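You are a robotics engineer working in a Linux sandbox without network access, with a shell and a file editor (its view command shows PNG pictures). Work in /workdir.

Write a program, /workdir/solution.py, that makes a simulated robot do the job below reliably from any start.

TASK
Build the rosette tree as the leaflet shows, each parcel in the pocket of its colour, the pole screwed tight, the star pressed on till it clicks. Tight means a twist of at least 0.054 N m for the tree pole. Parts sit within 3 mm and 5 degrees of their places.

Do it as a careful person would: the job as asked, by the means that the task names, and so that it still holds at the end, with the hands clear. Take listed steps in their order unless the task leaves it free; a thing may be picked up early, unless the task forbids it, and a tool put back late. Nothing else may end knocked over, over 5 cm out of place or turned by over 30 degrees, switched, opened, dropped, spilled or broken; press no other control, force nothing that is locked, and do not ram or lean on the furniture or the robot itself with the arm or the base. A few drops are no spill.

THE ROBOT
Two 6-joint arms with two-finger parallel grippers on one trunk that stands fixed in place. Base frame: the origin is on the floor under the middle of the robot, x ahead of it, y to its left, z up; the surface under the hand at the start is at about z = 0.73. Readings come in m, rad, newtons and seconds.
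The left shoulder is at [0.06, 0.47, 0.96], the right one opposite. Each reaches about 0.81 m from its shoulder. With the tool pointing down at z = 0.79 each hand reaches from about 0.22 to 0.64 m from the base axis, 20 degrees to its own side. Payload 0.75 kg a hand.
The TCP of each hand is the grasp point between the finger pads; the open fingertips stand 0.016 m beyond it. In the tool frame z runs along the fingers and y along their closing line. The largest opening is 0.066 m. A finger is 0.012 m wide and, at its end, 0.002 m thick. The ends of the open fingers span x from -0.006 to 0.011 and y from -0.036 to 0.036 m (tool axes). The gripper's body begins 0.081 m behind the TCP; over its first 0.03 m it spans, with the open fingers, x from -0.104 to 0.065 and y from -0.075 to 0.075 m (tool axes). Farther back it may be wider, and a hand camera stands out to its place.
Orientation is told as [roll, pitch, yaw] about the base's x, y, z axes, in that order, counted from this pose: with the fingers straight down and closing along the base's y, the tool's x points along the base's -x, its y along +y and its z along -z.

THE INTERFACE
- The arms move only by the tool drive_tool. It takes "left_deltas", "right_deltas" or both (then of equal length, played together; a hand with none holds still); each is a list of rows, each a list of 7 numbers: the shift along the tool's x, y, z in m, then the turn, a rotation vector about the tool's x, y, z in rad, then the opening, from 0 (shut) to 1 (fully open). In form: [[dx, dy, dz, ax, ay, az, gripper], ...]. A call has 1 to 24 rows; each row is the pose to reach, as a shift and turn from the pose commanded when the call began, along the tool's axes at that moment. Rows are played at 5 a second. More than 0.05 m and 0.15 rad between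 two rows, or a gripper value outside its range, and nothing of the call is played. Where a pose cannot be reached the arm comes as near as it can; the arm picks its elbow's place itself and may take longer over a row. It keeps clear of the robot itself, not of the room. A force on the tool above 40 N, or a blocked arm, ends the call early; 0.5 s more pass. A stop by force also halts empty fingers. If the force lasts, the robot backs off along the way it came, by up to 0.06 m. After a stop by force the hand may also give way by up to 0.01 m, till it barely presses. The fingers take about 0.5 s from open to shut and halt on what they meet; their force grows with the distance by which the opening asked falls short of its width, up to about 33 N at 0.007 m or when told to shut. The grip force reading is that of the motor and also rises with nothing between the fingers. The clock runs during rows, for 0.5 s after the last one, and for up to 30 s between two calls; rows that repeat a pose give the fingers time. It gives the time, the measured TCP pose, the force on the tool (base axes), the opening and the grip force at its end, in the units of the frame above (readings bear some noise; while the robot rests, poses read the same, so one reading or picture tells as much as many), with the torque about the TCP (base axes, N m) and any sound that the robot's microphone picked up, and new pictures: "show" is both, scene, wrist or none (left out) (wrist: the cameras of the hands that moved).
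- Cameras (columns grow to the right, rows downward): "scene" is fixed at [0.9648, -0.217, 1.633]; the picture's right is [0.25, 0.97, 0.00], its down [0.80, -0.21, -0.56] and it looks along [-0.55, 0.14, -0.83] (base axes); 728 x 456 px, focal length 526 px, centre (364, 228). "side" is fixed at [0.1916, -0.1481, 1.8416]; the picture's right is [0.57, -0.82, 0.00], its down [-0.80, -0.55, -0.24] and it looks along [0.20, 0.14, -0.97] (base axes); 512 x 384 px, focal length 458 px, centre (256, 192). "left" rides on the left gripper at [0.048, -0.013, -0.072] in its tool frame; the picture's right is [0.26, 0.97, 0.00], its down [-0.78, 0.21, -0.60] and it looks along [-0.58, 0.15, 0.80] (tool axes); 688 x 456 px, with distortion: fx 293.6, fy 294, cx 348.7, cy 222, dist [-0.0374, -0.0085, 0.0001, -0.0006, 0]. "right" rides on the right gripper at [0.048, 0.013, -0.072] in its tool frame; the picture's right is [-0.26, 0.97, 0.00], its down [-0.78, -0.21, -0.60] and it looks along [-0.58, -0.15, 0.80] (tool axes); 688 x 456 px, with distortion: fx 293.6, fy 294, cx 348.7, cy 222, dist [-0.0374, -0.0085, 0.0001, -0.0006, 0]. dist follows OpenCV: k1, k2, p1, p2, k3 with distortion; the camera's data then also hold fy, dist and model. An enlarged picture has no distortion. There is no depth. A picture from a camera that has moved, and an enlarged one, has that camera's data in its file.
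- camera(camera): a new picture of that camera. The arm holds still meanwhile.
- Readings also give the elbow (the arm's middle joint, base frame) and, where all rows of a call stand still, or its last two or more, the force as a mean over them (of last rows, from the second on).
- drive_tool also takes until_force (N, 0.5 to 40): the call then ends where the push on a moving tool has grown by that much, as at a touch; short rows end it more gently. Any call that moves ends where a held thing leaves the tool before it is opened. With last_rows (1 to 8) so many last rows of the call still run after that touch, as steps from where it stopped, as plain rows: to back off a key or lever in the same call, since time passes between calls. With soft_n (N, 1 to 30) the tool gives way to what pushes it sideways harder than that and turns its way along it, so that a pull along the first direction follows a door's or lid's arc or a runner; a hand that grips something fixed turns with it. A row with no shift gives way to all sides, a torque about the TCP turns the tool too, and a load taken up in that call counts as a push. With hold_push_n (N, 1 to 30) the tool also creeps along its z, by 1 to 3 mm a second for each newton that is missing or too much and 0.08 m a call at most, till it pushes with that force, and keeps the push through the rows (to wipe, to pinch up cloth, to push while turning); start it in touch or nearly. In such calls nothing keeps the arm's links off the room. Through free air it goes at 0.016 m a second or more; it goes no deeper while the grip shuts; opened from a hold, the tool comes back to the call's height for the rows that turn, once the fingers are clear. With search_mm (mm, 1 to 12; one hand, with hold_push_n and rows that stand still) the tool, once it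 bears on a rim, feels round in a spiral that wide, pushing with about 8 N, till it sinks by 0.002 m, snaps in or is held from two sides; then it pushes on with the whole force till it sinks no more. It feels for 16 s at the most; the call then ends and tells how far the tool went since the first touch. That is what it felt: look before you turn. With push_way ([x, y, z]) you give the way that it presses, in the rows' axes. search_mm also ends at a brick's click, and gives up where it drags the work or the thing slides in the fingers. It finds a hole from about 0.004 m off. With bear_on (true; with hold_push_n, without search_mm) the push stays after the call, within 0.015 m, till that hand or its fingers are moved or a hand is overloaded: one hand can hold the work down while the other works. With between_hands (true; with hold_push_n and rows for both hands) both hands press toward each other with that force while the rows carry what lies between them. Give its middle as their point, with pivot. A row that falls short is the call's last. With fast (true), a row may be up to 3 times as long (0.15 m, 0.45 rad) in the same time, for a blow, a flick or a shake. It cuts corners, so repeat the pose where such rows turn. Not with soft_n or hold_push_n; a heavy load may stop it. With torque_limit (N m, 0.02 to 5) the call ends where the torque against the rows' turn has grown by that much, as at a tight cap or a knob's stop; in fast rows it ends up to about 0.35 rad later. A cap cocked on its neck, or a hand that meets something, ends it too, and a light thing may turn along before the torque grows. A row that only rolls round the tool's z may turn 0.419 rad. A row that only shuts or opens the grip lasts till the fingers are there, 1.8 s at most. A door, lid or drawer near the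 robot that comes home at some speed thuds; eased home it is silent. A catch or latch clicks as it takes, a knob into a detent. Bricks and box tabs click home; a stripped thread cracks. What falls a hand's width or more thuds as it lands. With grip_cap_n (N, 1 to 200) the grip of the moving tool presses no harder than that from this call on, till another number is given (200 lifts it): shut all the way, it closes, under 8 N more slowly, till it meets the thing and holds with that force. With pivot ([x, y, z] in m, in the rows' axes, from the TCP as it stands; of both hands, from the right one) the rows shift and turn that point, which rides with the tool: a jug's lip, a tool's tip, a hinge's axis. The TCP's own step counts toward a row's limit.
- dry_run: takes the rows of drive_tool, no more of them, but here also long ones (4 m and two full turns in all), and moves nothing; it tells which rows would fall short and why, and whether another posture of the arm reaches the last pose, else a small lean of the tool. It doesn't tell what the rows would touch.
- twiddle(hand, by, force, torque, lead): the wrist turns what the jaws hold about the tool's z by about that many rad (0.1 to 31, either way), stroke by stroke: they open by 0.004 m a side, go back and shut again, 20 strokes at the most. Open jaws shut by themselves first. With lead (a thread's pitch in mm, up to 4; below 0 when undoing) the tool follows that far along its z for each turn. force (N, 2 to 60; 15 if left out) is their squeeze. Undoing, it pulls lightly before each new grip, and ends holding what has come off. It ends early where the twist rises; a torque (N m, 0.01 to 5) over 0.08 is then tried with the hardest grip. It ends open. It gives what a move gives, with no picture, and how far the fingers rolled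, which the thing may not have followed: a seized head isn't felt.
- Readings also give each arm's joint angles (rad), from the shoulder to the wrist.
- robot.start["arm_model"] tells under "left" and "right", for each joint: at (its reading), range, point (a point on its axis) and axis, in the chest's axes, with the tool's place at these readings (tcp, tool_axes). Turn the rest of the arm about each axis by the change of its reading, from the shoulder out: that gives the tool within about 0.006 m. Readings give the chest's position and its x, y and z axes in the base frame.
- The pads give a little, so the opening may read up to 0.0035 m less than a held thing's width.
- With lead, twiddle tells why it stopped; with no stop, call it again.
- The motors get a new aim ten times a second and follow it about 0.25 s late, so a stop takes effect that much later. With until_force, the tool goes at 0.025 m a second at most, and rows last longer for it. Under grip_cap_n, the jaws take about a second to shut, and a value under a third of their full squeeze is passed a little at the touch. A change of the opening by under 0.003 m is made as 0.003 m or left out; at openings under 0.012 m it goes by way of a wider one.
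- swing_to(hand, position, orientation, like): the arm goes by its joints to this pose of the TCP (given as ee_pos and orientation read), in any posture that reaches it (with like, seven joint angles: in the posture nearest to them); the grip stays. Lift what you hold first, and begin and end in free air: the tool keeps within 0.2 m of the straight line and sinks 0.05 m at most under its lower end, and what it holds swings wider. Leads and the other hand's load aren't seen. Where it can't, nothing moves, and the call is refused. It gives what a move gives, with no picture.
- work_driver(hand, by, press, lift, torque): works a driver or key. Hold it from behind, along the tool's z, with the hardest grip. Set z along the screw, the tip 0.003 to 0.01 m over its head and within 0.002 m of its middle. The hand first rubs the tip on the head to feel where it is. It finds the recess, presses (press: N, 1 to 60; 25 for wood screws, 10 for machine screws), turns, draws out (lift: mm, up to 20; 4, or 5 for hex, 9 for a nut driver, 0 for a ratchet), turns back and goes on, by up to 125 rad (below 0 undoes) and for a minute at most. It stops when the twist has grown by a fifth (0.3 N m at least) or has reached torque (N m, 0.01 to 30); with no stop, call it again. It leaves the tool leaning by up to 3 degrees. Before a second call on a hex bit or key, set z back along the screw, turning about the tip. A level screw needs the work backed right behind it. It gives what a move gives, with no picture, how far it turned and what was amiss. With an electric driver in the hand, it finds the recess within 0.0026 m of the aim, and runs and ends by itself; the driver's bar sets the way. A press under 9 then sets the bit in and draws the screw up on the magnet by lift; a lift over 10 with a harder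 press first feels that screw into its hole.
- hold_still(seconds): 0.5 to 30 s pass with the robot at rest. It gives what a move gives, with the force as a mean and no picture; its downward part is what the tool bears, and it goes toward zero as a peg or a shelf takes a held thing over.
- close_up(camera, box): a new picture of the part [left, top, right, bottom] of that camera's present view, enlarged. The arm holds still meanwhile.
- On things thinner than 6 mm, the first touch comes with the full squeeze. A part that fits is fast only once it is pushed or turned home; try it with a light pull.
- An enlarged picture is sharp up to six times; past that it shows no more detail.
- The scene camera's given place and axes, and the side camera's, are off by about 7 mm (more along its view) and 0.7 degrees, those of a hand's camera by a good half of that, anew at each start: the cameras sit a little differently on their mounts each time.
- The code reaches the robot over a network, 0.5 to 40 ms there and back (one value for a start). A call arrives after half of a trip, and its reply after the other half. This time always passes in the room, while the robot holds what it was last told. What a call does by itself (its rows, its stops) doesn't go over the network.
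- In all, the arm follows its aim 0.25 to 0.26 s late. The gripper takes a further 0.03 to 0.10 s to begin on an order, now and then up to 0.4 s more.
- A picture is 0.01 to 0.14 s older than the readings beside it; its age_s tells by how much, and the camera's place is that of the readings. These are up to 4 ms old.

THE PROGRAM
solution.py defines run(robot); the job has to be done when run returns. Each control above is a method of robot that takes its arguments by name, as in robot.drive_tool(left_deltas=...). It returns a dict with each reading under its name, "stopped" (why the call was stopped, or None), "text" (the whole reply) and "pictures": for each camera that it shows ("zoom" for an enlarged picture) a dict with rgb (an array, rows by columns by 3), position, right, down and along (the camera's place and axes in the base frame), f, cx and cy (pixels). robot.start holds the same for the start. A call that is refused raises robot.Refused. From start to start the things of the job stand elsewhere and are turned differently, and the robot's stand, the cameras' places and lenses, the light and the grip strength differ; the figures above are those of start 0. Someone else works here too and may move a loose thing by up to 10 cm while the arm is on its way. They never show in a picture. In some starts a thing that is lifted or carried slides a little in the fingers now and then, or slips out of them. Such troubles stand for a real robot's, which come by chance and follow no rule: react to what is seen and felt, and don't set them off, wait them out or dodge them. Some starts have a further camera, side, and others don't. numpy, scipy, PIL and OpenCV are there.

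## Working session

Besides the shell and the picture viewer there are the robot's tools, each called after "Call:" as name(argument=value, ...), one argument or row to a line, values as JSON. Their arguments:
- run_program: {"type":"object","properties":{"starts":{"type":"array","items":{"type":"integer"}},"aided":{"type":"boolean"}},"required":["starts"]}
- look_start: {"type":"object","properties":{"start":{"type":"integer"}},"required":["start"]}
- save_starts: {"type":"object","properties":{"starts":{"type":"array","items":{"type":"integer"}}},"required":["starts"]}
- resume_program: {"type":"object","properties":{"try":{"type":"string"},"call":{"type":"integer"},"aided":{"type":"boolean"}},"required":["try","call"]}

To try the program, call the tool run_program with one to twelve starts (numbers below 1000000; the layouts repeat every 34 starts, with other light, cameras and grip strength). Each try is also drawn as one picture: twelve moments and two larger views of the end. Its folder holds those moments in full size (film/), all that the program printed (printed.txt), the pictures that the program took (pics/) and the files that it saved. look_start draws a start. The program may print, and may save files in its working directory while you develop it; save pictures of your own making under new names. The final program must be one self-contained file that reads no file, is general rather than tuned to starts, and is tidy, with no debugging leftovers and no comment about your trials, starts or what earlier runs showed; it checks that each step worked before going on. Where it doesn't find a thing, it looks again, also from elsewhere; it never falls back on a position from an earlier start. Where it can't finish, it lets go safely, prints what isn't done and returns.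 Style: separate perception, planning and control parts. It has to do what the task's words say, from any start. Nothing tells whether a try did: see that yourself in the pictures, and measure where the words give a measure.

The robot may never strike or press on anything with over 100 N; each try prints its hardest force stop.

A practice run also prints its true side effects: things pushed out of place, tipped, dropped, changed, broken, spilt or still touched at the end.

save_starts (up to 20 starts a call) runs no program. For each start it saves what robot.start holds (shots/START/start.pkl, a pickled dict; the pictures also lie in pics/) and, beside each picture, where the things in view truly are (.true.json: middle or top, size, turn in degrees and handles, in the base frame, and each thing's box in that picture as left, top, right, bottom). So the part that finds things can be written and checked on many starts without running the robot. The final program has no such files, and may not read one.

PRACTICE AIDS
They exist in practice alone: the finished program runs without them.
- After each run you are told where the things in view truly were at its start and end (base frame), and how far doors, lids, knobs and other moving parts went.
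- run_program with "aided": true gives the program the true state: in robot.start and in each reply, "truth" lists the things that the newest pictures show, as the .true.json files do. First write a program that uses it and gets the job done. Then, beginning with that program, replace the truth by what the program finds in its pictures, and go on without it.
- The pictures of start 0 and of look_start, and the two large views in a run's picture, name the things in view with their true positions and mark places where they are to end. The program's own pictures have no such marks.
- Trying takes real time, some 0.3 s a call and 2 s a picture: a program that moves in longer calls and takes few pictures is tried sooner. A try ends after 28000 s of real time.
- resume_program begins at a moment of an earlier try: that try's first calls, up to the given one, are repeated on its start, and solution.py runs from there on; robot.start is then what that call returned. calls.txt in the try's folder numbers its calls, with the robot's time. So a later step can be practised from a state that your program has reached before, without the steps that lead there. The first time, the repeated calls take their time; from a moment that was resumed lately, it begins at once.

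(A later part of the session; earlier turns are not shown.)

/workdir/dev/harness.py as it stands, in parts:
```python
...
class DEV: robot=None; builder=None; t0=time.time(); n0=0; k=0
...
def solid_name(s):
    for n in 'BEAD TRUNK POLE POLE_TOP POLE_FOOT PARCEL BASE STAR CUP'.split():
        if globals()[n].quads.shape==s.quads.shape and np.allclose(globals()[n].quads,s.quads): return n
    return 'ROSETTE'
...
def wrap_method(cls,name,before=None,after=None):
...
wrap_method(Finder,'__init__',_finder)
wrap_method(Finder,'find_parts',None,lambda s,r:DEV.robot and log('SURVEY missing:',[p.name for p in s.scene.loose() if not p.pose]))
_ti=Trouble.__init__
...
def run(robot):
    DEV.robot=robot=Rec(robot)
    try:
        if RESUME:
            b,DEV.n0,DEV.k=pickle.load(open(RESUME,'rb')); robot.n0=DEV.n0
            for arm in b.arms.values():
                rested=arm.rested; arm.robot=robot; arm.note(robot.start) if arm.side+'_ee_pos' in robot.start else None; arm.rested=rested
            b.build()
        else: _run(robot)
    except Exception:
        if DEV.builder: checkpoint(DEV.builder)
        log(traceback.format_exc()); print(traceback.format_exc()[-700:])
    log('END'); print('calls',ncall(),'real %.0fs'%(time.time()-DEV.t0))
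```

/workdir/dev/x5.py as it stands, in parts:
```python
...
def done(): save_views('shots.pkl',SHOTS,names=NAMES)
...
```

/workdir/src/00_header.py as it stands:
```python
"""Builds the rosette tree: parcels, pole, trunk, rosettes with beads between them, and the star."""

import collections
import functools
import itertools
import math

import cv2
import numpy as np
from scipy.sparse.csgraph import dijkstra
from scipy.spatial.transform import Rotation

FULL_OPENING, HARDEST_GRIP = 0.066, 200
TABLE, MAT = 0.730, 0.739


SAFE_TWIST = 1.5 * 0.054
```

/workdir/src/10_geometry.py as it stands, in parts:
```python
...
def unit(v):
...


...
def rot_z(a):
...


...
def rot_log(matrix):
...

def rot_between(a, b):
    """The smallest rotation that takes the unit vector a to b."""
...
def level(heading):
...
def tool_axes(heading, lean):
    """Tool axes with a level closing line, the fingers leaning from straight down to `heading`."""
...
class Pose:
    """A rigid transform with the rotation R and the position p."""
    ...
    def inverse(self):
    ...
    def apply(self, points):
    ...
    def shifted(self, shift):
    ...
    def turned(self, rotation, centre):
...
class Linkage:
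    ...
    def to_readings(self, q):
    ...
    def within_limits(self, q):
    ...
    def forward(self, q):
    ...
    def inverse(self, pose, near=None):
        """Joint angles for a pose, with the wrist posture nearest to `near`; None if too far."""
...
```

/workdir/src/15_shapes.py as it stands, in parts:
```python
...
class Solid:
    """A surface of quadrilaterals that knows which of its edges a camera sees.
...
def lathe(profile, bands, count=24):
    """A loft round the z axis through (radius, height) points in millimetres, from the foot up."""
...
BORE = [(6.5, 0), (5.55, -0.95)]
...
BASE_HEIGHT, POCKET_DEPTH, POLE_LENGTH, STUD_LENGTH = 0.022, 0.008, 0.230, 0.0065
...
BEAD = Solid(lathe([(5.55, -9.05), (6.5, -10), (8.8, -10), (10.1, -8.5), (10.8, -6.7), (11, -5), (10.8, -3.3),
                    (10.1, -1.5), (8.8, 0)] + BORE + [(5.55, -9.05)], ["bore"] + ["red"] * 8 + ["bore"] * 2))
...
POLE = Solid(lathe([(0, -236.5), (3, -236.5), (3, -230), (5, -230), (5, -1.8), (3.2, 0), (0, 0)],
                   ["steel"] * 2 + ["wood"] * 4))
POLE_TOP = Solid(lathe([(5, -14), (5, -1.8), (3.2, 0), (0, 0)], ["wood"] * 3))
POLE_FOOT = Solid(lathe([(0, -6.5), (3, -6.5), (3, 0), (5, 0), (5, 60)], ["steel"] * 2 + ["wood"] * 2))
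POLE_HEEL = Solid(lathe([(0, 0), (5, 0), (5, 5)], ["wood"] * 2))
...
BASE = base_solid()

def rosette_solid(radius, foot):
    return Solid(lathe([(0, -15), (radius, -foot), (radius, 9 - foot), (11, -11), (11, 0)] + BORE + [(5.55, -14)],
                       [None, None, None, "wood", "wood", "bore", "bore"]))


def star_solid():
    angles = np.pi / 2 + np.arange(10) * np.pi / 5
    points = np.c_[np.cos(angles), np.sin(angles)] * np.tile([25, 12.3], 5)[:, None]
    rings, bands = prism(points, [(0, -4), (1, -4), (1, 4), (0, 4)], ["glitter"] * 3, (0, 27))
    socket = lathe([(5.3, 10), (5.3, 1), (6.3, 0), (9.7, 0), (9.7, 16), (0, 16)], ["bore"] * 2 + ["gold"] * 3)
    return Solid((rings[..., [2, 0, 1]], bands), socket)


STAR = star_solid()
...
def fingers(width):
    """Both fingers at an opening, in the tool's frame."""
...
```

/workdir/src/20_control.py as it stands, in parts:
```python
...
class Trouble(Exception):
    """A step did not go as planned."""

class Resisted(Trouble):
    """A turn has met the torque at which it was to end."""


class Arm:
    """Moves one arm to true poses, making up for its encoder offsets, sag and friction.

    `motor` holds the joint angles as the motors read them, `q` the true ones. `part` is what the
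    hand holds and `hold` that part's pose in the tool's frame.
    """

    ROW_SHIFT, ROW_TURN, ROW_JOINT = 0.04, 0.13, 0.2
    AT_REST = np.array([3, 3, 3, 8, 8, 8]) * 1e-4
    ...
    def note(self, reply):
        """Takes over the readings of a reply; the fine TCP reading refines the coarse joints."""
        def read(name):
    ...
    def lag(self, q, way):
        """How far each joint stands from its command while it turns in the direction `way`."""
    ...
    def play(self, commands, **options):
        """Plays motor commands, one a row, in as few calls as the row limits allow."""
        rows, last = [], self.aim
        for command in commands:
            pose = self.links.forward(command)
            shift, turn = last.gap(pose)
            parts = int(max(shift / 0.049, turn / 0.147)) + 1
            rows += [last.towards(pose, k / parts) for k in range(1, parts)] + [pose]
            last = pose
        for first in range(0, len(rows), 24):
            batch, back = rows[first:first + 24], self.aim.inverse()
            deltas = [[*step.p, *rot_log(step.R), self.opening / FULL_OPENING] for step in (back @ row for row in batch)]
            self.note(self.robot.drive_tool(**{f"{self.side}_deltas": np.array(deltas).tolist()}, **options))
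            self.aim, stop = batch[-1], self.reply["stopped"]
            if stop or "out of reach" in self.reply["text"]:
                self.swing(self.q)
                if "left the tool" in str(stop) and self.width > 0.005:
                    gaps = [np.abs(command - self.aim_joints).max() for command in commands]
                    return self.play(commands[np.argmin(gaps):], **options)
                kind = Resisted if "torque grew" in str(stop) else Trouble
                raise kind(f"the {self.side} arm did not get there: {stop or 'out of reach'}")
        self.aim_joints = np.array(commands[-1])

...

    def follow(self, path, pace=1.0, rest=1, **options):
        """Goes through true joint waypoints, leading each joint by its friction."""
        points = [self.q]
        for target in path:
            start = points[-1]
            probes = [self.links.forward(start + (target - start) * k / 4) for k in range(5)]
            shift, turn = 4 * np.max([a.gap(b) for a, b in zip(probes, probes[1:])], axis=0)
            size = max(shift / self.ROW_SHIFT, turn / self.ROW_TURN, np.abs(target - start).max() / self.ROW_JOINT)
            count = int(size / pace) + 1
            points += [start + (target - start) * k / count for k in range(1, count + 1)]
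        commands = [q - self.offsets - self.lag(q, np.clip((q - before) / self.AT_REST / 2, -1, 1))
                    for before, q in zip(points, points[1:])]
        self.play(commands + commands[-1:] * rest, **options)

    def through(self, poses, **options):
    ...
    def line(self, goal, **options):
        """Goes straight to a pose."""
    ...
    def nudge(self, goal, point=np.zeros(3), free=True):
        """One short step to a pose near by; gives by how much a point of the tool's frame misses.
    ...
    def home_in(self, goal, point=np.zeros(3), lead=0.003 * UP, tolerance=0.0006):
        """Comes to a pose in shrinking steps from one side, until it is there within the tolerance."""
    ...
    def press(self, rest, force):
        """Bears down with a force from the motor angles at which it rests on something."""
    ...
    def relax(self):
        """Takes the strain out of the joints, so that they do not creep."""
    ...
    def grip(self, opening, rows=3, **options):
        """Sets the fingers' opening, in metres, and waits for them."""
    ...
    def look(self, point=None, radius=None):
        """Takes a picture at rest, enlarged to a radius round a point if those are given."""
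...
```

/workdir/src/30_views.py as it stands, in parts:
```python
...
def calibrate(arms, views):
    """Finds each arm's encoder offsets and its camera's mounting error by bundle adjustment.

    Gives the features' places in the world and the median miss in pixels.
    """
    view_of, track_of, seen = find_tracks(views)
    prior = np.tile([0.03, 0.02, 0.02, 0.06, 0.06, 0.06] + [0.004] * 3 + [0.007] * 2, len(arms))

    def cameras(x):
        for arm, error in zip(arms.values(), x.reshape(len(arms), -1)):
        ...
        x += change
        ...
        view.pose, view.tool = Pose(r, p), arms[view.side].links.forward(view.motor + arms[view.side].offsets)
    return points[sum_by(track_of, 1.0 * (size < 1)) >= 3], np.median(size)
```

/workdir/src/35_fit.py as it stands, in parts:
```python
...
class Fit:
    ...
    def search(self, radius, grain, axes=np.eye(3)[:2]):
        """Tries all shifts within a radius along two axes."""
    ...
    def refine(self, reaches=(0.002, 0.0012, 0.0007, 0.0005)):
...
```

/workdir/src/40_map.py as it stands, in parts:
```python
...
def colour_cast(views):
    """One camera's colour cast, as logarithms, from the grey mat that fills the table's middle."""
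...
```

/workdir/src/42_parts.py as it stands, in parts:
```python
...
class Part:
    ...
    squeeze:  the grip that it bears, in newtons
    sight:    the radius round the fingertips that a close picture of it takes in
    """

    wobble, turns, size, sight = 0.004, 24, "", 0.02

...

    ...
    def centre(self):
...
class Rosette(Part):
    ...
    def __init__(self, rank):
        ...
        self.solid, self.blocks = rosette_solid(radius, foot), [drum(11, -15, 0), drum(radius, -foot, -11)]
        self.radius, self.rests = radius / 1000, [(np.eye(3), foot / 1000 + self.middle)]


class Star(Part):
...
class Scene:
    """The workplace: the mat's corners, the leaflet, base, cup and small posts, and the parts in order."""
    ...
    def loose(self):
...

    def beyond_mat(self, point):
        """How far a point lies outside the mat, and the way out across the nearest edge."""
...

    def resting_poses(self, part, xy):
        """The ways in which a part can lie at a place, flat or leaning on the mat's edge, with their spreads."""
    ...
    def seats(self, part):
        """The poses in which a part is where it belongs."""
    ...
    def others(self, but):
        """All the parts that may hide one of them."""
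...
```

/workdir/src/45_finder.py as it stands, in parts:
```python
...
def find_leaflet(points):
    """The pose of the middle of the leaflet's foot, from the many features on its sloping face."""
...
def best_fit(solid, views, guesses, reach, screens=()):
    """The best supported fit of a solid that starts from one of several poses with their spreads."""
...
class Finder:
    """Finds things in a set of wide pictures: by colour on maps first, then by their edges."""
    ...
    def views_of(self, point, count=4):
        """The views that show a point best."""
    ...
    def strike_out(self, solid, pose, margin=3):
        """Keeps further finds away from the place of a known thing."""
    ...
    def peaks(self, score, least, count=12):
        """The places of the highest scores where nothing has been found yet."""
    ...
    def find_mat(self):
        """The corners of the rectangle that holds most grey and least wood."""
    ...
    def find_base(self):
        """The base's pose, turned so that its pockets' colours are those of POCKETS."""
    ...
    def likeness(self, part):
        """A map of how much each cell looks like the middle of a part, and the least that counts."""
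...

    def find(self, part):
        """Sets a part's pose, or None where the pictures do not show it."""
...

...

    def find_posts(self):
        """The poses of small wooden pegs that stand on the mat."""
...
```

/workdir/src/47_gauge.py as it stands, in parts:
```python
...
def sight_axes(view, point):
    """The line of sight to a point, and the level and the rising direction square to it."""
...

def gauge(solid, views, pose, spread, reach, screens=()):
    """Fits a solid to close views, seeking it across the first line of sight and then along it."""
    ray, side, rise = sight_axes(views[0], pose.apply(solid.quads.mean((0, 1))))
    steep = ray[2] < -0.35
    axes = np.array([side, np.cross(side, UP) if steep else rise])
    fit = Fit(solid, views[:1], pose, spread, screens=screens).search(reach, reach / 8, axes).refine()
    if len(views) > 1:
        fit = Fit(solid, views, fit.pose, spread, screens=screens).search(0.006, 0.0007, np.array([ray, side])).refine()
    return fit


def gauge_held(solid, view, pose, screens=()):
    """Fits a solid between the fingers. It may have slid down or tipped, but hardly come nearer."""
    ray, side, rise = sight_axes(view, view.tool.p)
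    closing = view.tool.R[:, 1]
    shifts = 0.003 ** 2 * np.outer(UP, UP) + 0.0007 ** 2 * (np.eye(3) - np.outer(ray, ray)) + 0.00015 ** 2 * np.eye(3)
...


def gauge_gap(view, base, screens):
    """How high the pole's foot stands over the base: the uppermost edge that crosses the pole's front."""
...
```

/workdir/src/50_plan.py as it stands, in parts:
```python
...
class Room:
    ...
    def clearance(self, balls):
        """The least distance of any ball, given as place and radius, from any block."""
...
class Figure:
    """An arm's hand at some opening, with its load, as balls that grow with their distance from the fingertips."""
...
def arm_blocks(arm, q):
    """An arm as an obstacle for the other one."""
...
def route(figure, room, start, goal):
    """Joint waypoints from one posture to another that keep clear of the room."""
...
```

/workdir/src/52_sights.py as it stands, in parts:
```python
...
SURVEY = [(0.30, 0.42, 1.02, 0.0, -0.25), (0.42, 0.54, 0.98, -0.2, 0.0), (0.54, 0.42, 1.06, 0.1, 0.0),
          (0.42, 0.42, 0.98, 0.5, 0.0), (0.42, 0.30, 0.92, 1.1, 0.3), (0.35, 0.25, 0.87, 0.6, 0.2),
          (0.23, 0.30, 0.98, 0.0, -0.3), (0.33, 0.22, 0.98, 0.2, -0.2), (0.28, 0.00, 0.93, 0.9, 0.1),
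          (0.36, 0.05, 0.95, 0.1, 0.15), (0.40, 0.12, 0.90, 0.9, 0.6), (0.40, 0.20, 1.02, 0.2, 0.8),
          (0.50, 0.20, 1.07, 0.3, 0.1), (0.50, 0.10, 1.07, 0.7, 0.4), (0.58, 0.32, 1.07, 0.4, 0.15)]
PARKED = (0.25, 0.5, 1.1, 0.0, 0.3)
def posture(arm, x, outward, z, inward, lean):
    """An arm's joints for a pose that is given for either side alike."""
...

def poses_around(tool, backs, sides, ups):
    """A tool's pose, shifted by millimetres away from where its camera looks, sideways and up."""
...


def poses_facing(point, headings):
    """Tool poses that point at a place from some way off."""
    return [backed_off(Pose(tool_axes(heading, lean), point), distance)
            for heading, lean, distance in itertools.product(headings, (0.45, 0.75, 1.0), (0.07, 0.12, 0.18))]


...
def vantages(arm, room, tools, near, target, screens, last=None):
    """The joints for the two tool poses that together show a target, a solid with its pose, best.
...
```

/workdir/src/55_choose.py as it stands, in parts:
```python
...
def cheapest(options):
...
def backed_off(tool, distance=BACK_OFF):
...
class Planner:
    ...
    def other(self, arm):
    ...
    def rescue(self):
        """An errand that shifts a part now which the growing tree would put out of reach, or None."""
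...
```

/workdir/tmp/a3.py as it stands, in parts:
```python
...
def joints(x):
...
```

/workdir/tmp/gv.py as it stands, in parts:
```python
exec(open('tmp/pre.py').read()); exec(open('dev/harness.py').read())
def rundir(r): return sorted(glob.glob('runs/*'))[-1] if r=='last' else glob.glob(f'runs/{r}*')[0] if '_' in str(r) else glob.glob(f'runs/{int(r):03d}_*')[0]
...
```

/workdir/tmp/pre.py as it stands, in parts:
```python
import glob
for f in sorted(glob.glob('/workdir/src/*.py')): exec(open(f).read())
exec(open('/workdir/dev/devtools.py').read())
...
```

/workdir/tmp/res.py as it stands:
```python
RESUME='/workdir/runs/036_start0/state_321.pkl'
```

```bash
cd /workdir && cp -r src /tmp/src_bak_038 && python3 - <<'P'
def edit(f,*pairs):
    s=open('src/'+f).read()
    for a,b in pairs:
        assert a in s,(f,a); s=s.replace(a,b)
    open('src/'+f,'w').write(s)
def cut(f,a,b,new):
    s=open('src/'+f).read(); i=s.index(a); j=s.index(b,i) if b else len(s); open('src/'+f,'w').write(s[:i]+new+s[j:])
cut('15_shapes.py','def rosette_solid','def star_solid','''def rosette_solid(radius, foot, squash=1.0):
    """Only the hub is measured; a grip squashes it along y."""
    rings, bands = lathe([(0, -15), (radius, -foot), (radius, 9 - foot), (11, -11), (11, 0)] + BORE + [(5.55, -14)],
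                         [None, None, None, "wood", "wood", "bore", "bore"])
    rings[3:, :, 1] *= squash
    return Solid((rings, bands))


''')
edit('42_parts.py',
('''    sight:    the radius round the fingertips that a close picture of it takes in
''','''    sight:    the radius round the fingertips that a close picture of it takes in
    gripped:  its shape between the fingers, if that differs
'''),
('wobble, turns, size, sight = 0.004, 24, "", 0.02','wobble, turns, size, sight, gripped = 0.004, 24, "", 0.02, None'),
('''        self.radius, self.rests = radius / 1000, [(np.eye(3), foot / 1000 + self.middle)]
''','''        self.radius, self.rests = radius / 1000, [(np.eye(3), foot / 1000 + self.middle)]
        self.gripped = rosette_solid(radius, foot, 0.9)
'''))
cut('47_gauge.py','def gauge(','def gauge_held','''def gauge(solid, views, pose, spread, reach, screens=()):
    """Fits a solid to close views, seeking it across the first line of sight and then along it."""
    ray, side, rise = sight_axes(views[0], pose.apply(solid.quads.mean((0, 1))))
    steep = ray[2] < -0.35
    axes = np.array([side, np.cross(side, UP) if steep else rise])
    fits = [Fit(solid, views, pose, spread, screens=screens).refine()]
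    for radius in (reach, 0.003):
        fit = Fit(solid, views[:1], pose, spread, screens=screens).search(radius, radius / 8, axes).refine()
        if len(views) > 1:
            fit = Fit(solid, views, fit.pose, spread, screens=screens).search(0.006, 0.0007, np.array([ray, side])).refine()
        fits.append(fit)
    return max(fits, key=lambda fit: fit.support)


''')
cut('20_control.py','class Resisted','class Arm','''class Missing(Trouble):
    """A part is not where it was believed to be."""


class Resisted(Trouble):
    """A turn has met the torque at which it was to end."""


''')
cut('20_control.py','            self.aim, stop = batch[-1]','    def follow(','''            self.aim = batch[-1]
            if self.interrupted():
                gaps = [np.abs(command - self.aim_joints).max() for command in commands]
                return self.play(commands[np.argmin(gaps):], **options)
        self.aim_joints = np.array(commands[-1])

    def aim_at(self, q):
        """Goes by the joints to true angles, after which the command is known exactly; False if refused."""
        command = q - self.offsets - self.lag(q, np.clip((q - self.q) / 0.01, -1, 1))
        pose = self.links.forward(command)
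        angles = Rotation.from_matrix(pose.R @ TOOL_DOWN).as_euler("xyz")
        try:
            self.note(self.robot.swing_to(hand=self.side, position=pose.p.tolist(), orientation=angles.tolist(),
                                          like=self.links.to_readings(command)))
        except self.robot.Refused:
            return False
        self.aim, self.aim_joints = pose, command
        return True

    def interrupted(self):
        """Whether the last move ended early on a false alarm; a real cause is raised."""
        stop = self.reply["stopped"] or "out of reach" * ("out of reach" in self.reply["text"])
        if stop and (not self.aim_at(self.q) or self.reply["stopped"]):
            self.aim, self.aim_joints = self.links.forward(self.motor), self.motor
        if self.part and self.width < 0.004:
            part, self.part = self.part, None
            raise Missing(f"the {part.name} is not in the hand")
        if stop and "left the tool" not in stop:
            raise (Resisted if "torque grew" in stop else Trouble)(f"the {self.side} arm did not get there: {stop}")
        return bool(stop)

    def swing(self, q):
        """Goes by the joints to true angles, in shorter legs where the long one is refused."""
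        if not self.aim_at(q):
            if np.abs(q - self.q).max() < 0.1:
                raise Trouble(f"the {self.side} arm cannot swing there")
            self.swing((self.q + q) / 2)
            self.swing(q)
        elif self.interrupted():
            self.swing(q)

''')
cut('45_finder.py','    def find(self, part):','    def find_posts','''    def fit(self, part, guesses, reach):
        """Sets a part's pose if the pictures show it near one of the guesses."""
        views = self.views_of(guesses[0][0].apply(part.solid.quads.mean((0, 1))))
        fit = best_fit(part.solid, views, guesses, reach, self.screens)
        if fit.support > (0.3 if part.kind == "rosette" else 0.42):
            part.pose, part.spread = fit.pose, np.diag(fit.prior) ** -0.5
            self.strike_out(part.solid, part.pose)

    def find_parts(self, parts):
        """Confirms the parts that have a pose, unless their place is out of sight, and seeks the others."""
        self.strike_out(BASE, self.scene.base, 10)
        for part in parts:
            if part.pose and len(self.views_of(part.centre)) > 1:
                guess, part.pose = part.pose, None
                self.fit(part, [(guess, part.spread)], 0.004)
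        for part in sorted((part for part in parts if not part.pose), key=lambda part: self.ORDER.index(part.kind)):
            for xy in self.peaks(*self.likeness(part)):
                self.fit(part, list(self.scene.resting_poses(part, xy)), 0.008)
                if part.pose:
                    break
        if self.scene.cup is None and self.scene.pole.pose:
            self.scene.cup = Pose(None, np.r_[self.scene.pole.centre[:2], self.scene.mat_top + 0.032])

''')
edit('52_sights.py',('''def poses_facing(point, headings):
    """Tool poses that point at a place from some way off."""
    return [backed_off(Pose(tool_axes(heading, lean), point), distance)
            for heading, lean, distance in itertools.product(headings, (0.45, 0.75, 1.0), (0.07, 0.12, 0.18))]
''','''def poses_facing(arm, point):
    """Tool poses that point at a place from some way off, on an arm's side of it."""
    headings = math.atan2(*(point - arm.links.shoulder)[1::-1]) + np.linspace(-1, 1, 7)
    return [backed_off(Pose(tool_axes(heading, lean), point), distance)
            for heading, lean, distance in itertools.product(headings, (0.45, 0.75, 1.0), (0.07, 0.12, 0.18))]
'''),
('''def poses_around(''','''def survey_postures(arm, count):
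    """The postures of an arm's survey; they are different ones each time."""
    change = np.array([0.025, 0.04, 0.02, 0.25, 0.1]) * np.sin(count * np.array([2.0, 1.3, 0.5, 4.4, 3.6]))
    postures = [posture(arm, *(stop + change)) for stop in SURVEY]
    return [q for q in postures if q is not None and arm.links.within_limits(q)]


def poses_around('''))
P
cat > src/60_crew.py <<'P'
# =============================================================================================
# Control: getting about, looking, taking and letting go
# =============================================================================================

class Crew:
    """Both arms in the scene. `taken` is the run by which the last part was picked up."""

    def __init__(self, robot):
        self.arms = {side: Arm(robot, side) for side in ("left", "right")}
        self.scene = Scene()
        self.planner = Planner(self.scene, list(self.arms.values()))
        self.casts, self.surveys, self.taken = {}, 0, None

    def travel(self, arm, goal):
        """Swings to some joint angles by a free route."""
        if goal is None:
            raise Trouble(f"a pose is out of the {arm.side} arm's reach")
        for stop in route(Figure(arm, arm.width, loaded=True), self.planner.room(arm), arm.q, goal):
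            start = arm.q
            count = int(np.abs((stop - start) * [1, 1, 1, 0.5, 0.5, 0.3]).max()) + 1
            for k in range(1, count + 1):
                arm.swing(start + (stop - start) * k / count)

    def park(self, arm):
        parked = posture(arm, *PARKED)
        if np.abs(arm.q - parked).max() > 0.1:
            self.travel(arm, parked)

    def watch(self, arm, stops, point, radius):
        """Close pictures of a place from each of some postures."""
        views = []
        for q in stops:
            self.travel(arm, q)
            views.append(arm.look(point, radius))
            if arm.part:
                views[-1].screens.append((arm.part.solid, arm.pose @ arm.hold))
        return views

    # ----- surveys

    def first_survey(self):
        """Looks the table over, calibrates the arms from the pictures and finds everything."""
        scene, views = self.scene, []
        self.surveys += 1
        for arm in self.arms.values():
            arm.swing(posture(arm, *PARKED))
        for arm in self.arms.values():
            for q in survey_postures(arm, self.surveys - 1):
                arm.swing(q)
                views.append(arm.look())
            arm.swing(posture(arm, *PARKED))
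        scene.leaflet = find_leaflet(calibrate(self.arms, views))
        self.casts = {side: colour_cast([view for view in views if view.side == side]) for side in self.arms}
        finder = Finder(scene, views, self.casts, scene.screens())
        scene.mat, scene.base = finder.find_mat(), finder.find_base()
        finder.find_parts(scene.parts)
        scene.posts = finder.find_posts()

    def survey(self, parts):
        """Looks the table over again for some parts."""
        views = []
        self.surveys += 1
        for arm in self.arms.values():
            self.park(arm)
        for arm in self.arms.values():
            arm.grip(FULL_OPENING)
            for q in survey_postures(arm, self.surveys - 1):
                if self.planner.room(arm).clearance(Figure(arm, arm.width).at(q)) > 0.02:
                    self.travel(arm, q)
                    views.append(arm.look())
            self.park(arm)
        Finder(self.scene, views, self.casts, self.scene.screens()).find_parts(parts)

    # ----- taking and letting go

    def check_lying(self, part, views, reach):
        """Brings a lying part's pose up to date from close pictures."""
        fit = gauge(part.solid, views, part.pose, part.spread, reach, self.scene.others(part))
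        part.pose = fit.pose if fit.support > 0.4 else None
        if not part.pose:
            raise Missing(f"the {part.name} is not where it was seen")

    def check_held(self, arm, radius=0.02):
        """Brings the held part's pose in the hand up to date; gives the picture."""
        part = arm.part
        view = arm.look(arm.pose.apply([0.004, 0, 0.012]), max(radius, part.sight))
        fit = gauge_held(part.gripped or part.solid, view, arm.pose @ arm.hold, self.scene.others(part))
        if fit.support < 0.35:
            raise Trouble(f"the {part.name} does not sit well in the hand")
        arm.hold = arm.pose.inverse() @ fit.pose
        return view

    def take(self, part, run):
        """Picks a part up, looking at it closely on the way."""
        arm, grasp, way_in = run.arm, run.grasp.pose, run.poses[0].p - run.poses[-1].p
        part.pose = planned = run.poses[-1] @ grasp.inverse()
        self.park(self.planner.other(arm))
        arm.grip(run.opening)
        tools = poses_around(run.poses[0], (0, 20, 40), (-35, 0, 35), (-20, 0, 20))
        target, seen_at = (part.solid, part.pose), (part.pose @ grasp).apply([0.004, 0, 0.012])
        stops = vantages(arm, self.planner.room(arm), tools, run.joints[0], target, self.scene.others(part), run.poses[-1])
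        views = self.watch(arm, stops, seen_at, part.sight + 0.012)
        self.check_lying(part, views, 0.01)
        if planned.gap(part.pose)[0] > 0.008:
            raise Trouble(f"the {part.name} has shifted")
        self.travel(arm, arm.links.inverse((part.pose @ grasp).shifted(way_in), arm.q))
        arm.line((part.pose @ grasp).shifted(way_in / 5), pace=0.6)
        arm.nudge((part.pose @ grasp).shifted(way_in / 10))
        self.check_lying(part, views + [arm.look(seen_at, part.sight)], 0.004)
        arm.home_in(part.pose @ grasp, lead=way_in / 20, tolerance=0.001)
        arm.relax()
        miss = arm.pose.inverse() @ part.pose @ grasp
        self.taken = run._replace(poses=[(part.pose @ grasp).shifted(way_in), part.pose @ grasp])
        arm.grip(run.grasp.width + 0.006, rows=2)
        arm.grip(0, rows=7, grip_cap_n=part.squeeze)
        arm.part, arm.hold, part.pose = part, Pose(miss.R, miss.p * [1, 0, 1]) @ run.grasp.firm.pose.inverse(), None
        arm.line(arm.pose.shifted(UP * HOVER), pace=0.6)
        self.check_held(arm)

    def let_go(self, arm, opening, way_out):
        """Opens the fingers and draws them off; gives a close picture of the part left behind."""
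        part, seen_at = arm.part, arm.pose.apply([0.004, 0, 0.012])
        arm.relax()
        part.pose, arm.part = arm.pose @ arm.hold, None
        arm.grip(opening, rows=4)
        arm.line(arm.pose.shifted(way_out), pace=0.6)
        return arm.look(seen_at, part.sight + 0.01)

    def put_down(self, run):
        """Lays the held part where a run ends, however it has slid in the fingers."""
        arm, part, tool = run.arm, run.arm.part, run.poses[-1]
        lying, points = tool @ run.grasp.firm.pose.inverse(), part.solid.quads.reshape(-1, 3)
        self.travel(arm, arm.links.inverse(tool.shifted(HOVER * UP), run.joints[-1]))
        with contextlib.suppress(Trouble):
            self.check_held(arm)
        foot, meant = (tool @ arm.hold).apply(points), lying.apply(points)
        tool = tool.shifted(np.r_[(lying.apply(part.tip) - (tool @ arm.hold).apply(part.tip))[:2], meant[:, 2].min() - foot[:, 2].min()])
        arm.line(tool.shifted(0.01 * UP), pace=0.6)
        arm.home_in(tool.shifted(0.001 * UP), tolerance=0.0015)
        view = self.let_go(arm, run.opening, run.poses[0].p - run.poses[-1].p)
        part.pose, part.spread = lying, [0.006, 0.006, 0.003, part.wobble, part.wobble, 0.3]
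        self.check_lying(part, [view], 0.01)

    def get_clear(self, arm):
        """Draws a hand back from whatever it is close to. What is on the pole is let go."""
        part, pole = arm.part, self.scene.pole
        if part and pole.placed:
            x, y, z = pole.pose.inverse().apply((arm.pose @ arm.hold).apply(part.tip))
            if z < -0.004 and math.hypot(x, y) < 0.008:
                arm.part = None
        if self.planner.room(arm).clearance(Figure(arm, arm.width, loaded=True).at(arm.q)) < 0.01:
            if arm.opening == 0 and not arm.part:
                arm.grip(min(arm.width + WIDE_GAP, FULL_OPENING))
            with contextlib.suppress(Trouble):
                arm.line(arm.pose.shifted(0.03 * UP) if arm.part else backed_off(arm.pose), pace=0.5)
P
python3 - <<'P'
def edit(f,*pairs):
    s=open('/workdir/src/'+f).read()
    for a,b in pairs:
        assert a in s,(f,a); s=s.replace(a,b)
    open('/workdir/src/'+f,'w').write(s)
edit('30_views.py',("Gives the features' places in the world and the median miss in pixels.","Gives the features' places in the world."),(">= 3], np.median(size)",">= 3]"))
edit('00_header.py',("import collections\n","import collections\nimport contextlib\n"))
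P
cat > src/65_build.py <<'P'
# =============================================================================================
# Control: building the tree
# =============================================================================================

class Builder(Crew):
    """Puts the parts in their places. `unfastened` is the pole or star that is set on but not yet fast, with its run."""

    SETBACKS, STEPS = 20, 80
    SEARCH = [(0, 0), (1.3, 0), (-1.3, 0), (0, 0), (1.6, 1.2), (-1.6, -1.2), (1.6, -1.2), (-1.6, 1.2)]

    def __init__(self, robot):
        super().__init__(robot)
        self.unfastened, self.rescues = None, 4

    # ----- checks

    def check_base(self, views, screens):
        scene = self.scene
        fit = gauge(BASE, views, scene.base, [0.002] * 3 + [0.004, 0.004, 0.02], 0.005, scene.others(None) + screens)
        if fit.support < 0.35:
            raise Trouble("the base is not where it was seen")
        scene.base = fit.pose

    def check_seated(self, part, views, seat):
        """Counts a part as placed if pictures show it in its seat."""
        screens = [*self.scene.others(part), (BASE, self.scene.base)]
        fit = gauge(part.solid, views, seat, [0.0015, 0.0015, 0.002, 0.05, 0.05, 0.1], 0.005, screens)
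        part.placed = fit.support > 0.45 and abs(fit.pose.p[2] - seat.p[2]) < 0.003
        part.pose = seat if part.placed else None
        if not part.placed:
            raise Missing(f"the {part.name} does not sit in its place")

    def inspect(self, solid, pose, radius, screens):
        """Close pictures of a solid from two sides, by whichever arm can take them."""
        middle = pose.apply(solid.quads.mean((0, 1)))
        for arm in self.arms.values():
            with contextlib.suppress(Trouble):
                self.park(self.planner.other(arm))
                arm.grip(FULL_OPENING)
                stops = vantages(arm, self.planner.room(arm), poses_facing(arm, middle), None, (solid, pose), screens)
                return self.watch(arm, stops, middle, radius)
        raise Trouble("no arm finds a place to look from")

    # ----- the parcels

    def seat_parcel(self, arm, run):
        """Lowers the parcel into its pocket, looking at both before each small step."""
        scene, part = self.scene, arm.part
        pocket = scene.base.inverse() @ run.poses[3] @ arm.hold
        rim = pocket.shifted(POCKET_DEPTH * UP)

        def tool(height):
            return scene.base @ rim.shifted(height * UP) @ arm.hold.inverse()

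        self.travel(arm, run.joints[0])
        self.check_held(arm)
        arm.line(tool(0.008), pace=0.6)
        for _ in range(20):
            view = self.check_held(arm, 0.045)
            self.check_base([view], [(part.solid, arm.pose @ arm.hold)])
            tip = arm.hold.apply(part.tip)
            miss = arm.pose.apply(tip) - tool(0).apply(tip)
            if miss[2] < -0.002:
                break
            if miss[2] > 0.003 or np.linalg.norm(miss[:2]) > 0.0007:
                arm.home_in(tool(0.001), tip, 0.002 * UP, 0.0005)
            else:
                for height in (-0.001, -0.0035):
                    arm.nudge(tool(height), tip, free=False)
        else:
            raise Trouble(f"the {part.name} does not go into its pocket")
        arm.nudge(tool(0.001 - POCKET_DEPTH), tip, free=False)
        view = self.let_go(arm, run.opening, run.poses[-1].p - run.poses[-2].p)
        self.check_seated(part, [view], scene.base @ pocket)

    # ----- the pole

    def post_watcher(self, run):
        """Brings the free hand to where it sees the pole's foot; gives its pictures from two sides."""
        scene, watcher = self.scene, self.planner.other(run.arm)
        watcher.grip(FULL_OPENING)
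        room = self.planner.room(watcher, [shape for q in run.joints for shape in arm_blocks(run.arm, q)])
        tools = poses_facing(watcher, scene.base.p + 0.01 * UP)
        stops = vantages(watcher, room, tools, None, (POLE_HEEL, scene.base), scene.others(scene.pole))
        return self.watch(watcher, stops, scene.base.p + 0.02 * UP, 0.045)

    def check_hanging_pole(self, arm, views):
        """Measures the base and the foot of the pole that an arm holds over it."""
        scene, foot = self.scene, Pose(None, -POLE_LENGTH * UP)
        self.check_base(views, [(POLE, arm.pose @ arm.hold)])
        fit = gauge(POLE_FOOT, views, arm.pose @ arm.hold @ foot, [0.003] * 3 + [0.03, 0.03, 0.001], 0.007, scene.others(None))
        if fit.support < 0.4:
            raise Trouble("the pole's foot is not in sight")
        arm.hold = arm.pose.inverse() @ fit.pose @ foot.inverse()

    def pole_gap(self, watcher):
        """How high the foot of the pole stands over the base."""
        scene = self.scene
        view = watcher.look(scene.base.p + 0.02 * UP, 0.045)
        self.check_base([view], [(POLE, scene.seats(scene.pole)[0])])
        return gauge_gap(view, scene.base, scene.others(scene.pole) + view.screens)

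    def seat_pole(self, arm, run):
        """Sets the pole's stud into the base while the other hand watches, and screws it tight."""
        scene, pole = self.scene, arm.part
        upright = scene.base.inverse() @ run.poses[1] @ arm.hold

        def tool(gap):
            return scene.base @ upright.shifted(gap * UP) @ arm.hold.inverse()

        self.travel(arm, run.joints[0])
        self.check_held(arm)
        arm.line(tool(STUD_LENGTH + 0.012), pace=0.6)
        arm.relax()
        self.check_hanging_pole(arm, self.post_watcher(run))
        tip = arm.hold.apply(pole.tip)
        for attempt in range(12):
            aside = 0.0005 * math.sqrt(attempt) * level(2.4 * attempt)
            arm.home_in(tool(STUD_LENGTH + 0.002).shifted(aside), tip, tolerance=0.0005)
            for depth in (0.0005, 0.003, 0.0055):
                arm.nudge(tool(STUD_LENGTH - depth).shifted(aside), tip, free=False)
            if self.pole_gap(self.planner.other(arm)) < STUD_LENGTH - 0.002:
                pole.pose, arm.part, self.unfastened = scene.seats(pole)[0], None, (pole, run)
                return self.screw(arm, run)
            arm.line(tool(STUD_LENGTH + 0.005), pace=0.3)
        raise Trouble("the pole's stud does not go into the base")

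    def screw(self, arm, run):
        """Turns the pole stroke by stroke until it is down and twice resists well over the twist that is asked."""
        scene, pole = self.scene, self.scene.pole
        angle = (len(run.poses) - 2) * 2 * np.pi / pole.turns
        grasp, gap, turned_when_down, resisted = scene.base.inverse() @ run.poses[1], np.inf, 0.0, 0

        def turn(goal, sink=0.0, **options):
            """Takes the hand round the pole, to an angle from where the strokes begin."""
            start = arm.pose
            by = goal - rot_log(start.R @ (scene.base @ grasp).R.T)[2]
            shares = np.linspace(0, 1, int(abs(by) / 0.12) + 2)[1:]
            arm.through([start.turned(rot_z(by * share), scene.base.p).shifted(-UP * sink * share) for share in shares], **options)

        for _ in range(int(50 / angle)):
            if arm.opening:
                arm.home_in(scene.base @ grasp, lead=0 * UP, tolerance=0.001)
                arm.grip(0, rows=5, grip_cap_n=pole.squeeze if gap > 0.0015 else HARDEST_GRIP)
            try:
                turn(-angle, 0.001, torque_limit=SAFE_TWIST)
                resisted = 0
            except Resisted:
                resisted += 1
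            arm.relax()
            arm.grip(run.opening)
            gap = self.pole_gap(self.planner.other(arm))
            turned_when_down += angle * (gap < 0.0006)
            if gap < 0.0006 and (resisted >= 2 or turned_when_down > 10):
                pole.pose, pole.placed, self.unfastened = scene.seats(pole)[0], True, None
                return arm.line(backed_off(arm.pose), pace=0.6)
            turn(0)
        raise Trouble("the pole does not come tight")

    # ----- what goes onto the pole

    def check_pole_top(self, arm, run):
        """Measures the pole's top with the camera of the hand that is to put something on it."""
        scene, pole = self.scene, self.scene.pole
        level_with_top = run.poses[3].shifted(UP * (pole.pose.p[2] - run.poses[3].p[2]))
        clear = 1000 * arm.part.radius + 20
        tools = poses_around(level_with_top, (0, clear / 2, clear, clear + 25), (-clear, -30, 0, 30, clear), (-18, 5, 30))
        stops = vantages(arm, self.planner.room(arm), tools, run.joints[0], (POLE_TOP, pole.pose), scene.others(pole))
        views = self.watch(arm, stops, pole.pose.p - 0.005 * UP, 0.018)
        fit = gauge(POLE_TOP, views, pole.pose, [0.003] * 6, 0.008, scene.others(pole))
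        if fit.support < 0.45:
            raise Trouble("the pole's top is not where it should be")
        pole.pose = Pose(rot_between(UP, unit(fit.pose.p - scene.base.p)), fit.pose.p)

    def thread(self, arm, run):
        """Sets the held part on the pole's top, feeling about for it if need be, and guides it down to its seat."""
        scene, part, pole = self.scene, arm.part, self.scene.pole
        axes, side = (run.poses[3] @ arm.hold).R, run.poses[3].R[:, 1]
        arm.sounds.clear()

        def tool(depth):
            R = rot_between(axes[:, 2], pole.pose.R[:, 2]) @ axes
            return Pose(R, pole.pose.apply(-depth * UP - part.tip) + shift) @ arm.hold.inverse()

        for ahead, aside in self.SEARCH:
            shift = (ahead * np.cross(side, UP) + aside * side) / 1000
            if not shift.any():
                self.check_pole_top(arm, run)
                self.travel(arm, arm.links.inverse(tool(-0.028), arm.q))
                self.check_held(arm)
                arm.line(tool(-0.009), pace=0.6)
            tip = arm.hold.apply(part.tip)
            arm.home_in(tool(-0.002), tip)
            for depth in (0.0005, 0.003, 0.006):
                arm.nudge(tool(depth), tip, free=False)
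            self.check_held(arm)
            if (arm.pose @ arm.hold).apply(part.tip)[2] < pole.pose.p[2] - 0.003:
                break
            arm.line(tool(-0.009), pace=0.4)
        else:
            raise Trouble(f"the {part.name} does not go onto the pole")
        seat = Pose(axes, scene.seats(part)[0].p)
        arm.line(tool(pole.pose.p[2] - seat.apply(part.tip)[2] - 0.0025), pace=0.5)
        view = self.let_go(arm, run.opening, run.poses[-1].p - run.poses[-2].p)
        if part.kind != "star":
            return self.check_seated(part, [view], seat)
        part.pose, self.unfastened = seat, (part, run)
        self.press_star(arm, part)

    def check_star(self, arm, star):
        """Measures the star on the pole from where the hand stands."""
        view, seat = arm.look(star.pose.p + 0.02 * UP, star.sight), self.scene.seats(star)[0]
        fit = gauge(STAR, [view], Pose(star.pose.R, seat.p), [0.001, 0.001, 0.003, 0.05, 0.05, 0.1], 0.005, self.scene.others(star))
        star.pose = fit.pose if fit.support > 0.4 else None
        if not star.pose:
            self.unfastened = None
            raise Missing("the star is not on the pole")

    def press_star(self, arm, star):
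        """Bears on the star's shoulders, harder and harder, until it clicks."""
        def clicked():
            return any("snap" in sound or "click" in sound for sound in arm.sounds)

        start = arm.pose
        self.check_star(arm, star)
        pads = [0.0105 * np.sign(-start.R[2, 0]), 0.001, 0.004]
        tool = Pose(start.R, star.pose.apply(0.0365 * UP) - start.R @ pads)
        arm.line(start.shifted(0.04 * UP), pace=0.6)
        arm.grip(0.022)
        arm.line(tool.shifted(0.02 * UP), pace=0.6)
        arm.home_in(tool.shifted(0.002 * UP), lead=0.006 * UP)
        arm.nudge(tool.shifted(-0.001 * UP), free=False)
        rest = arm.motor
        for force in range(2, 42, 2):
            if clicked() or arm.force[2] > 34:
                break
            arm.press(rest, force)
        arm.relax()
        arm.line(arm.pose.shifted(0.025 * UP), pace=0.6)
        arm.line(backed_off(arm.pose), pace=0.6)
        arm.grip(FULL_OPENING)
        arm.line(start, pace=0.6)
        self.check_star(arm, star)
        if not clicked():
            raise Trouble("the star has not clicked")
        star.placed, self.unfastened = True, None

    # ----- the job

    def run_errand(self, errand):
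        part, arm, grasp = errand.part, errand.take.arm, errand.take.grasp.firm
        self.take(part, errand.take)
        run = self.planner.take(arm, part, grasp, errand.spot) if errand.spot else self.planner.put(arm, part, grasp, arm.hold)
        if not run:
            raise Trouble(f"the {part.name} cannot be brought on as it is held")
        if errand.spot:
            return self.put_down(run)
        {"parcel": self.seat_parcel, "pole": self.seat_pole}.get(part.kind, self.thread)(arm, run)

    def fasten(self, part, run):
        """Goes back to the pole or the star that is not fast yet."""
        arm = run.arm
        self.park(self.planner.other(arm))
        arm.grip(run.opening)
        tool = backed_off(run.poses[1]) if part.kind == "pole" else run.poses[-1]
        self.travel(arm, arm.links.inverse(tool, run.joints[1]))
        if part.kind == "star":
            return self.press_star(arm, part)
        self.post_watcher(run)
        arm.line(run.poses[1], pace=0.6)
        self.screw(arm, run)

    def recover(self):
        """Gets the hands free, and seeks whatever is not known to be somewhere."""
        scene = self.scene
        for arm in self.arms.values():
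            self.get_clear(arm)
        if any(arm.part for arm in self.arms.values()):
            self.put_down(self.taken)
        if not all(part.pose for part in scene.parts):
            self.survey([part for part in scene.loose() if not self.unfastened or part is not self.unfastened[0]])
        for part in scene.due():
            for seat in scene.seats(part) if not part.pose and part.kind not in ("pole", "star") else ():
                with contextlib.suppress(Missing):
                    return self.check_seated(part, self.inspect(part.solid, seat, part.sight + 0.01, scene.others(part)), seat)

    def step(self):
        """Does the next thing that has to be done."""
        scene = self.scene
        if not scene.base:
            self.first_survey()
            if not all(part.pose for part in scene.parts):
                raise Missing("not all parts have been found")
        elif self.unfastened:
            self.fasten(*self.unfastened)
        elif self.rescues:
            errand = self.planner.rescue()
            self.rescues = self.rescues - 1 if errand else 0
            if errand:
                self.run_errand(errand)
        else:
            errand = cheapest(map(self.planner.errand, {part.name: part for part in scene.due()}.values()))
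            if not errand:
                raise Trouble(f"there is no way to bring the {scene.due()[0].name}")
            self.run_errand(errand)

    def build(self):
        """Works until all is placed or too much has gone wrong; gives the last trouble, if any is left."""
        trouble, setbacks = None, 0
        for _ in range(self.STEPS):
            if not self.scene.loose() or setbacks > self.SETBACKS:
                break
            try:
                if trouble and self.scene.base:
                    self.recover()
                else:
                    self.step()
                trouble = None
            except Trouble as new:
                trouble, setbacks = new, setbacks + 1
        return trouble

    def finish(self):
        """Lays down what is still held and takes both hands away."""
        for arm in self.arms.values() if self.scene.base else ():
            with contextlib.suppress(Trouble):
                self.get_clear(arm)
                if arm.part:
                    self.put_down(self.taken)
            with contextlib.suppress(Trouble):
                self.park(arm)


def run(robot):
    builder = Builder(robot)
    trouble = builder.build()
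    builder.finish()
    left = [part.name for part in builder.scene.loose()]
    print(f"Not done ({trouble}); not in place: {', '.join(left)}" if left else "The tree is built.")
P
python3 - <<'P'
def edit(f,*pairs):
    s=open('/workdir/'+f).read()
    for a,b in pairs:
        assert a in s,(f,a); s=s.replace(a,b)
    open('/workdir/'+f,'w').write(s)
edit('src/42_parts.py',('''    def beyond_mat(''','''    def due(self):
        """The loose parts of which any may be placed next: the parcels in any order, then the leaflet's next one."""
        wanted = self.parts[len(self.parts) - len(self.loose())]
        return [part for part in self.loose() if part.name == wanted.name or part.kind == wanted.kind == "parcel"]

    def beyond_mat('''))
edit('dev/harness.py',("wrap_method(Finder,'find_parts',None,lambda s,r:","wrap_method(Finder,'find_parts',None,lambda s,r,*a:"),
("            b.build()\n","            for k,v in dict(unfastened=None,rescues=0,surveys=1,taken=None).items(): b.__dict__.setdefault(k,v)\n            DEV.builder=b; t=b.build(); b.finish(); print('left',[p.name for p in b.scene.loose()],t)\n"),
("for n in 'BEAD","for n in 'POLE_HEEL BEAD"))
P
ls runs/038_start0/state_* | tr '\n' ' '; cat runs/038_start0/calls.txt | wc -l; tail -1 runs/038_start0/calls.txt; grep -n "^#1319 \|^#1320 " runs/038_start0/calls.log | cut -c1-150; sed -n '1318,1327p' runs/038_start0/calls.txt
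```

```text
runs/038_start0/state_1053.pkl runs/038_start0/state_1104.pkl runs/038_start0/state_1161.pkl runs/038_start0/state_1214.pkl runs/038_start0/state_1264.pkl runs/038_start0/state_1319.pkl runs/038_start0/state_1439.pkl runs/038_start0/state_321.pkl runs/038_start0/state_567.pkl runs/038_start0/state_619.pkl runs/038_start0/state_672.pkl runs/038_start0/state_721.pkl runs/038_start0/state_773.pkl runs/038_start0/state_825.pkl runs/038_start0/state_877.pkl runs/038_start0/state_923.pkl runs/038_start0/state_999.pkl 1439
1439 1603.2 s drive_tool
998:#1319 close_up {'camera': 'right', 'box': [250, 45, 434, 167]} | 3.60 times; it has an f, cx and cy of its own
999:#1320 drive_tool {'right_deltas': 3} | t: 1501.4 ; right joints allow a turn about the tool's z of: [3.142, -2.793]
1318 1499.8 s drive_tool
1319 1499.8 s close_up
1320 1501.4 s drive_tool
1321 1502.7 s swing_to
1322 1504.2 s swing_to
1323 1505.0 s drive_tool
1324 1505.0 s close_up
1325 1506.1 s swing_to
1326 1507.4 s drive_tool
1327 1508.3 s drive_tool
```

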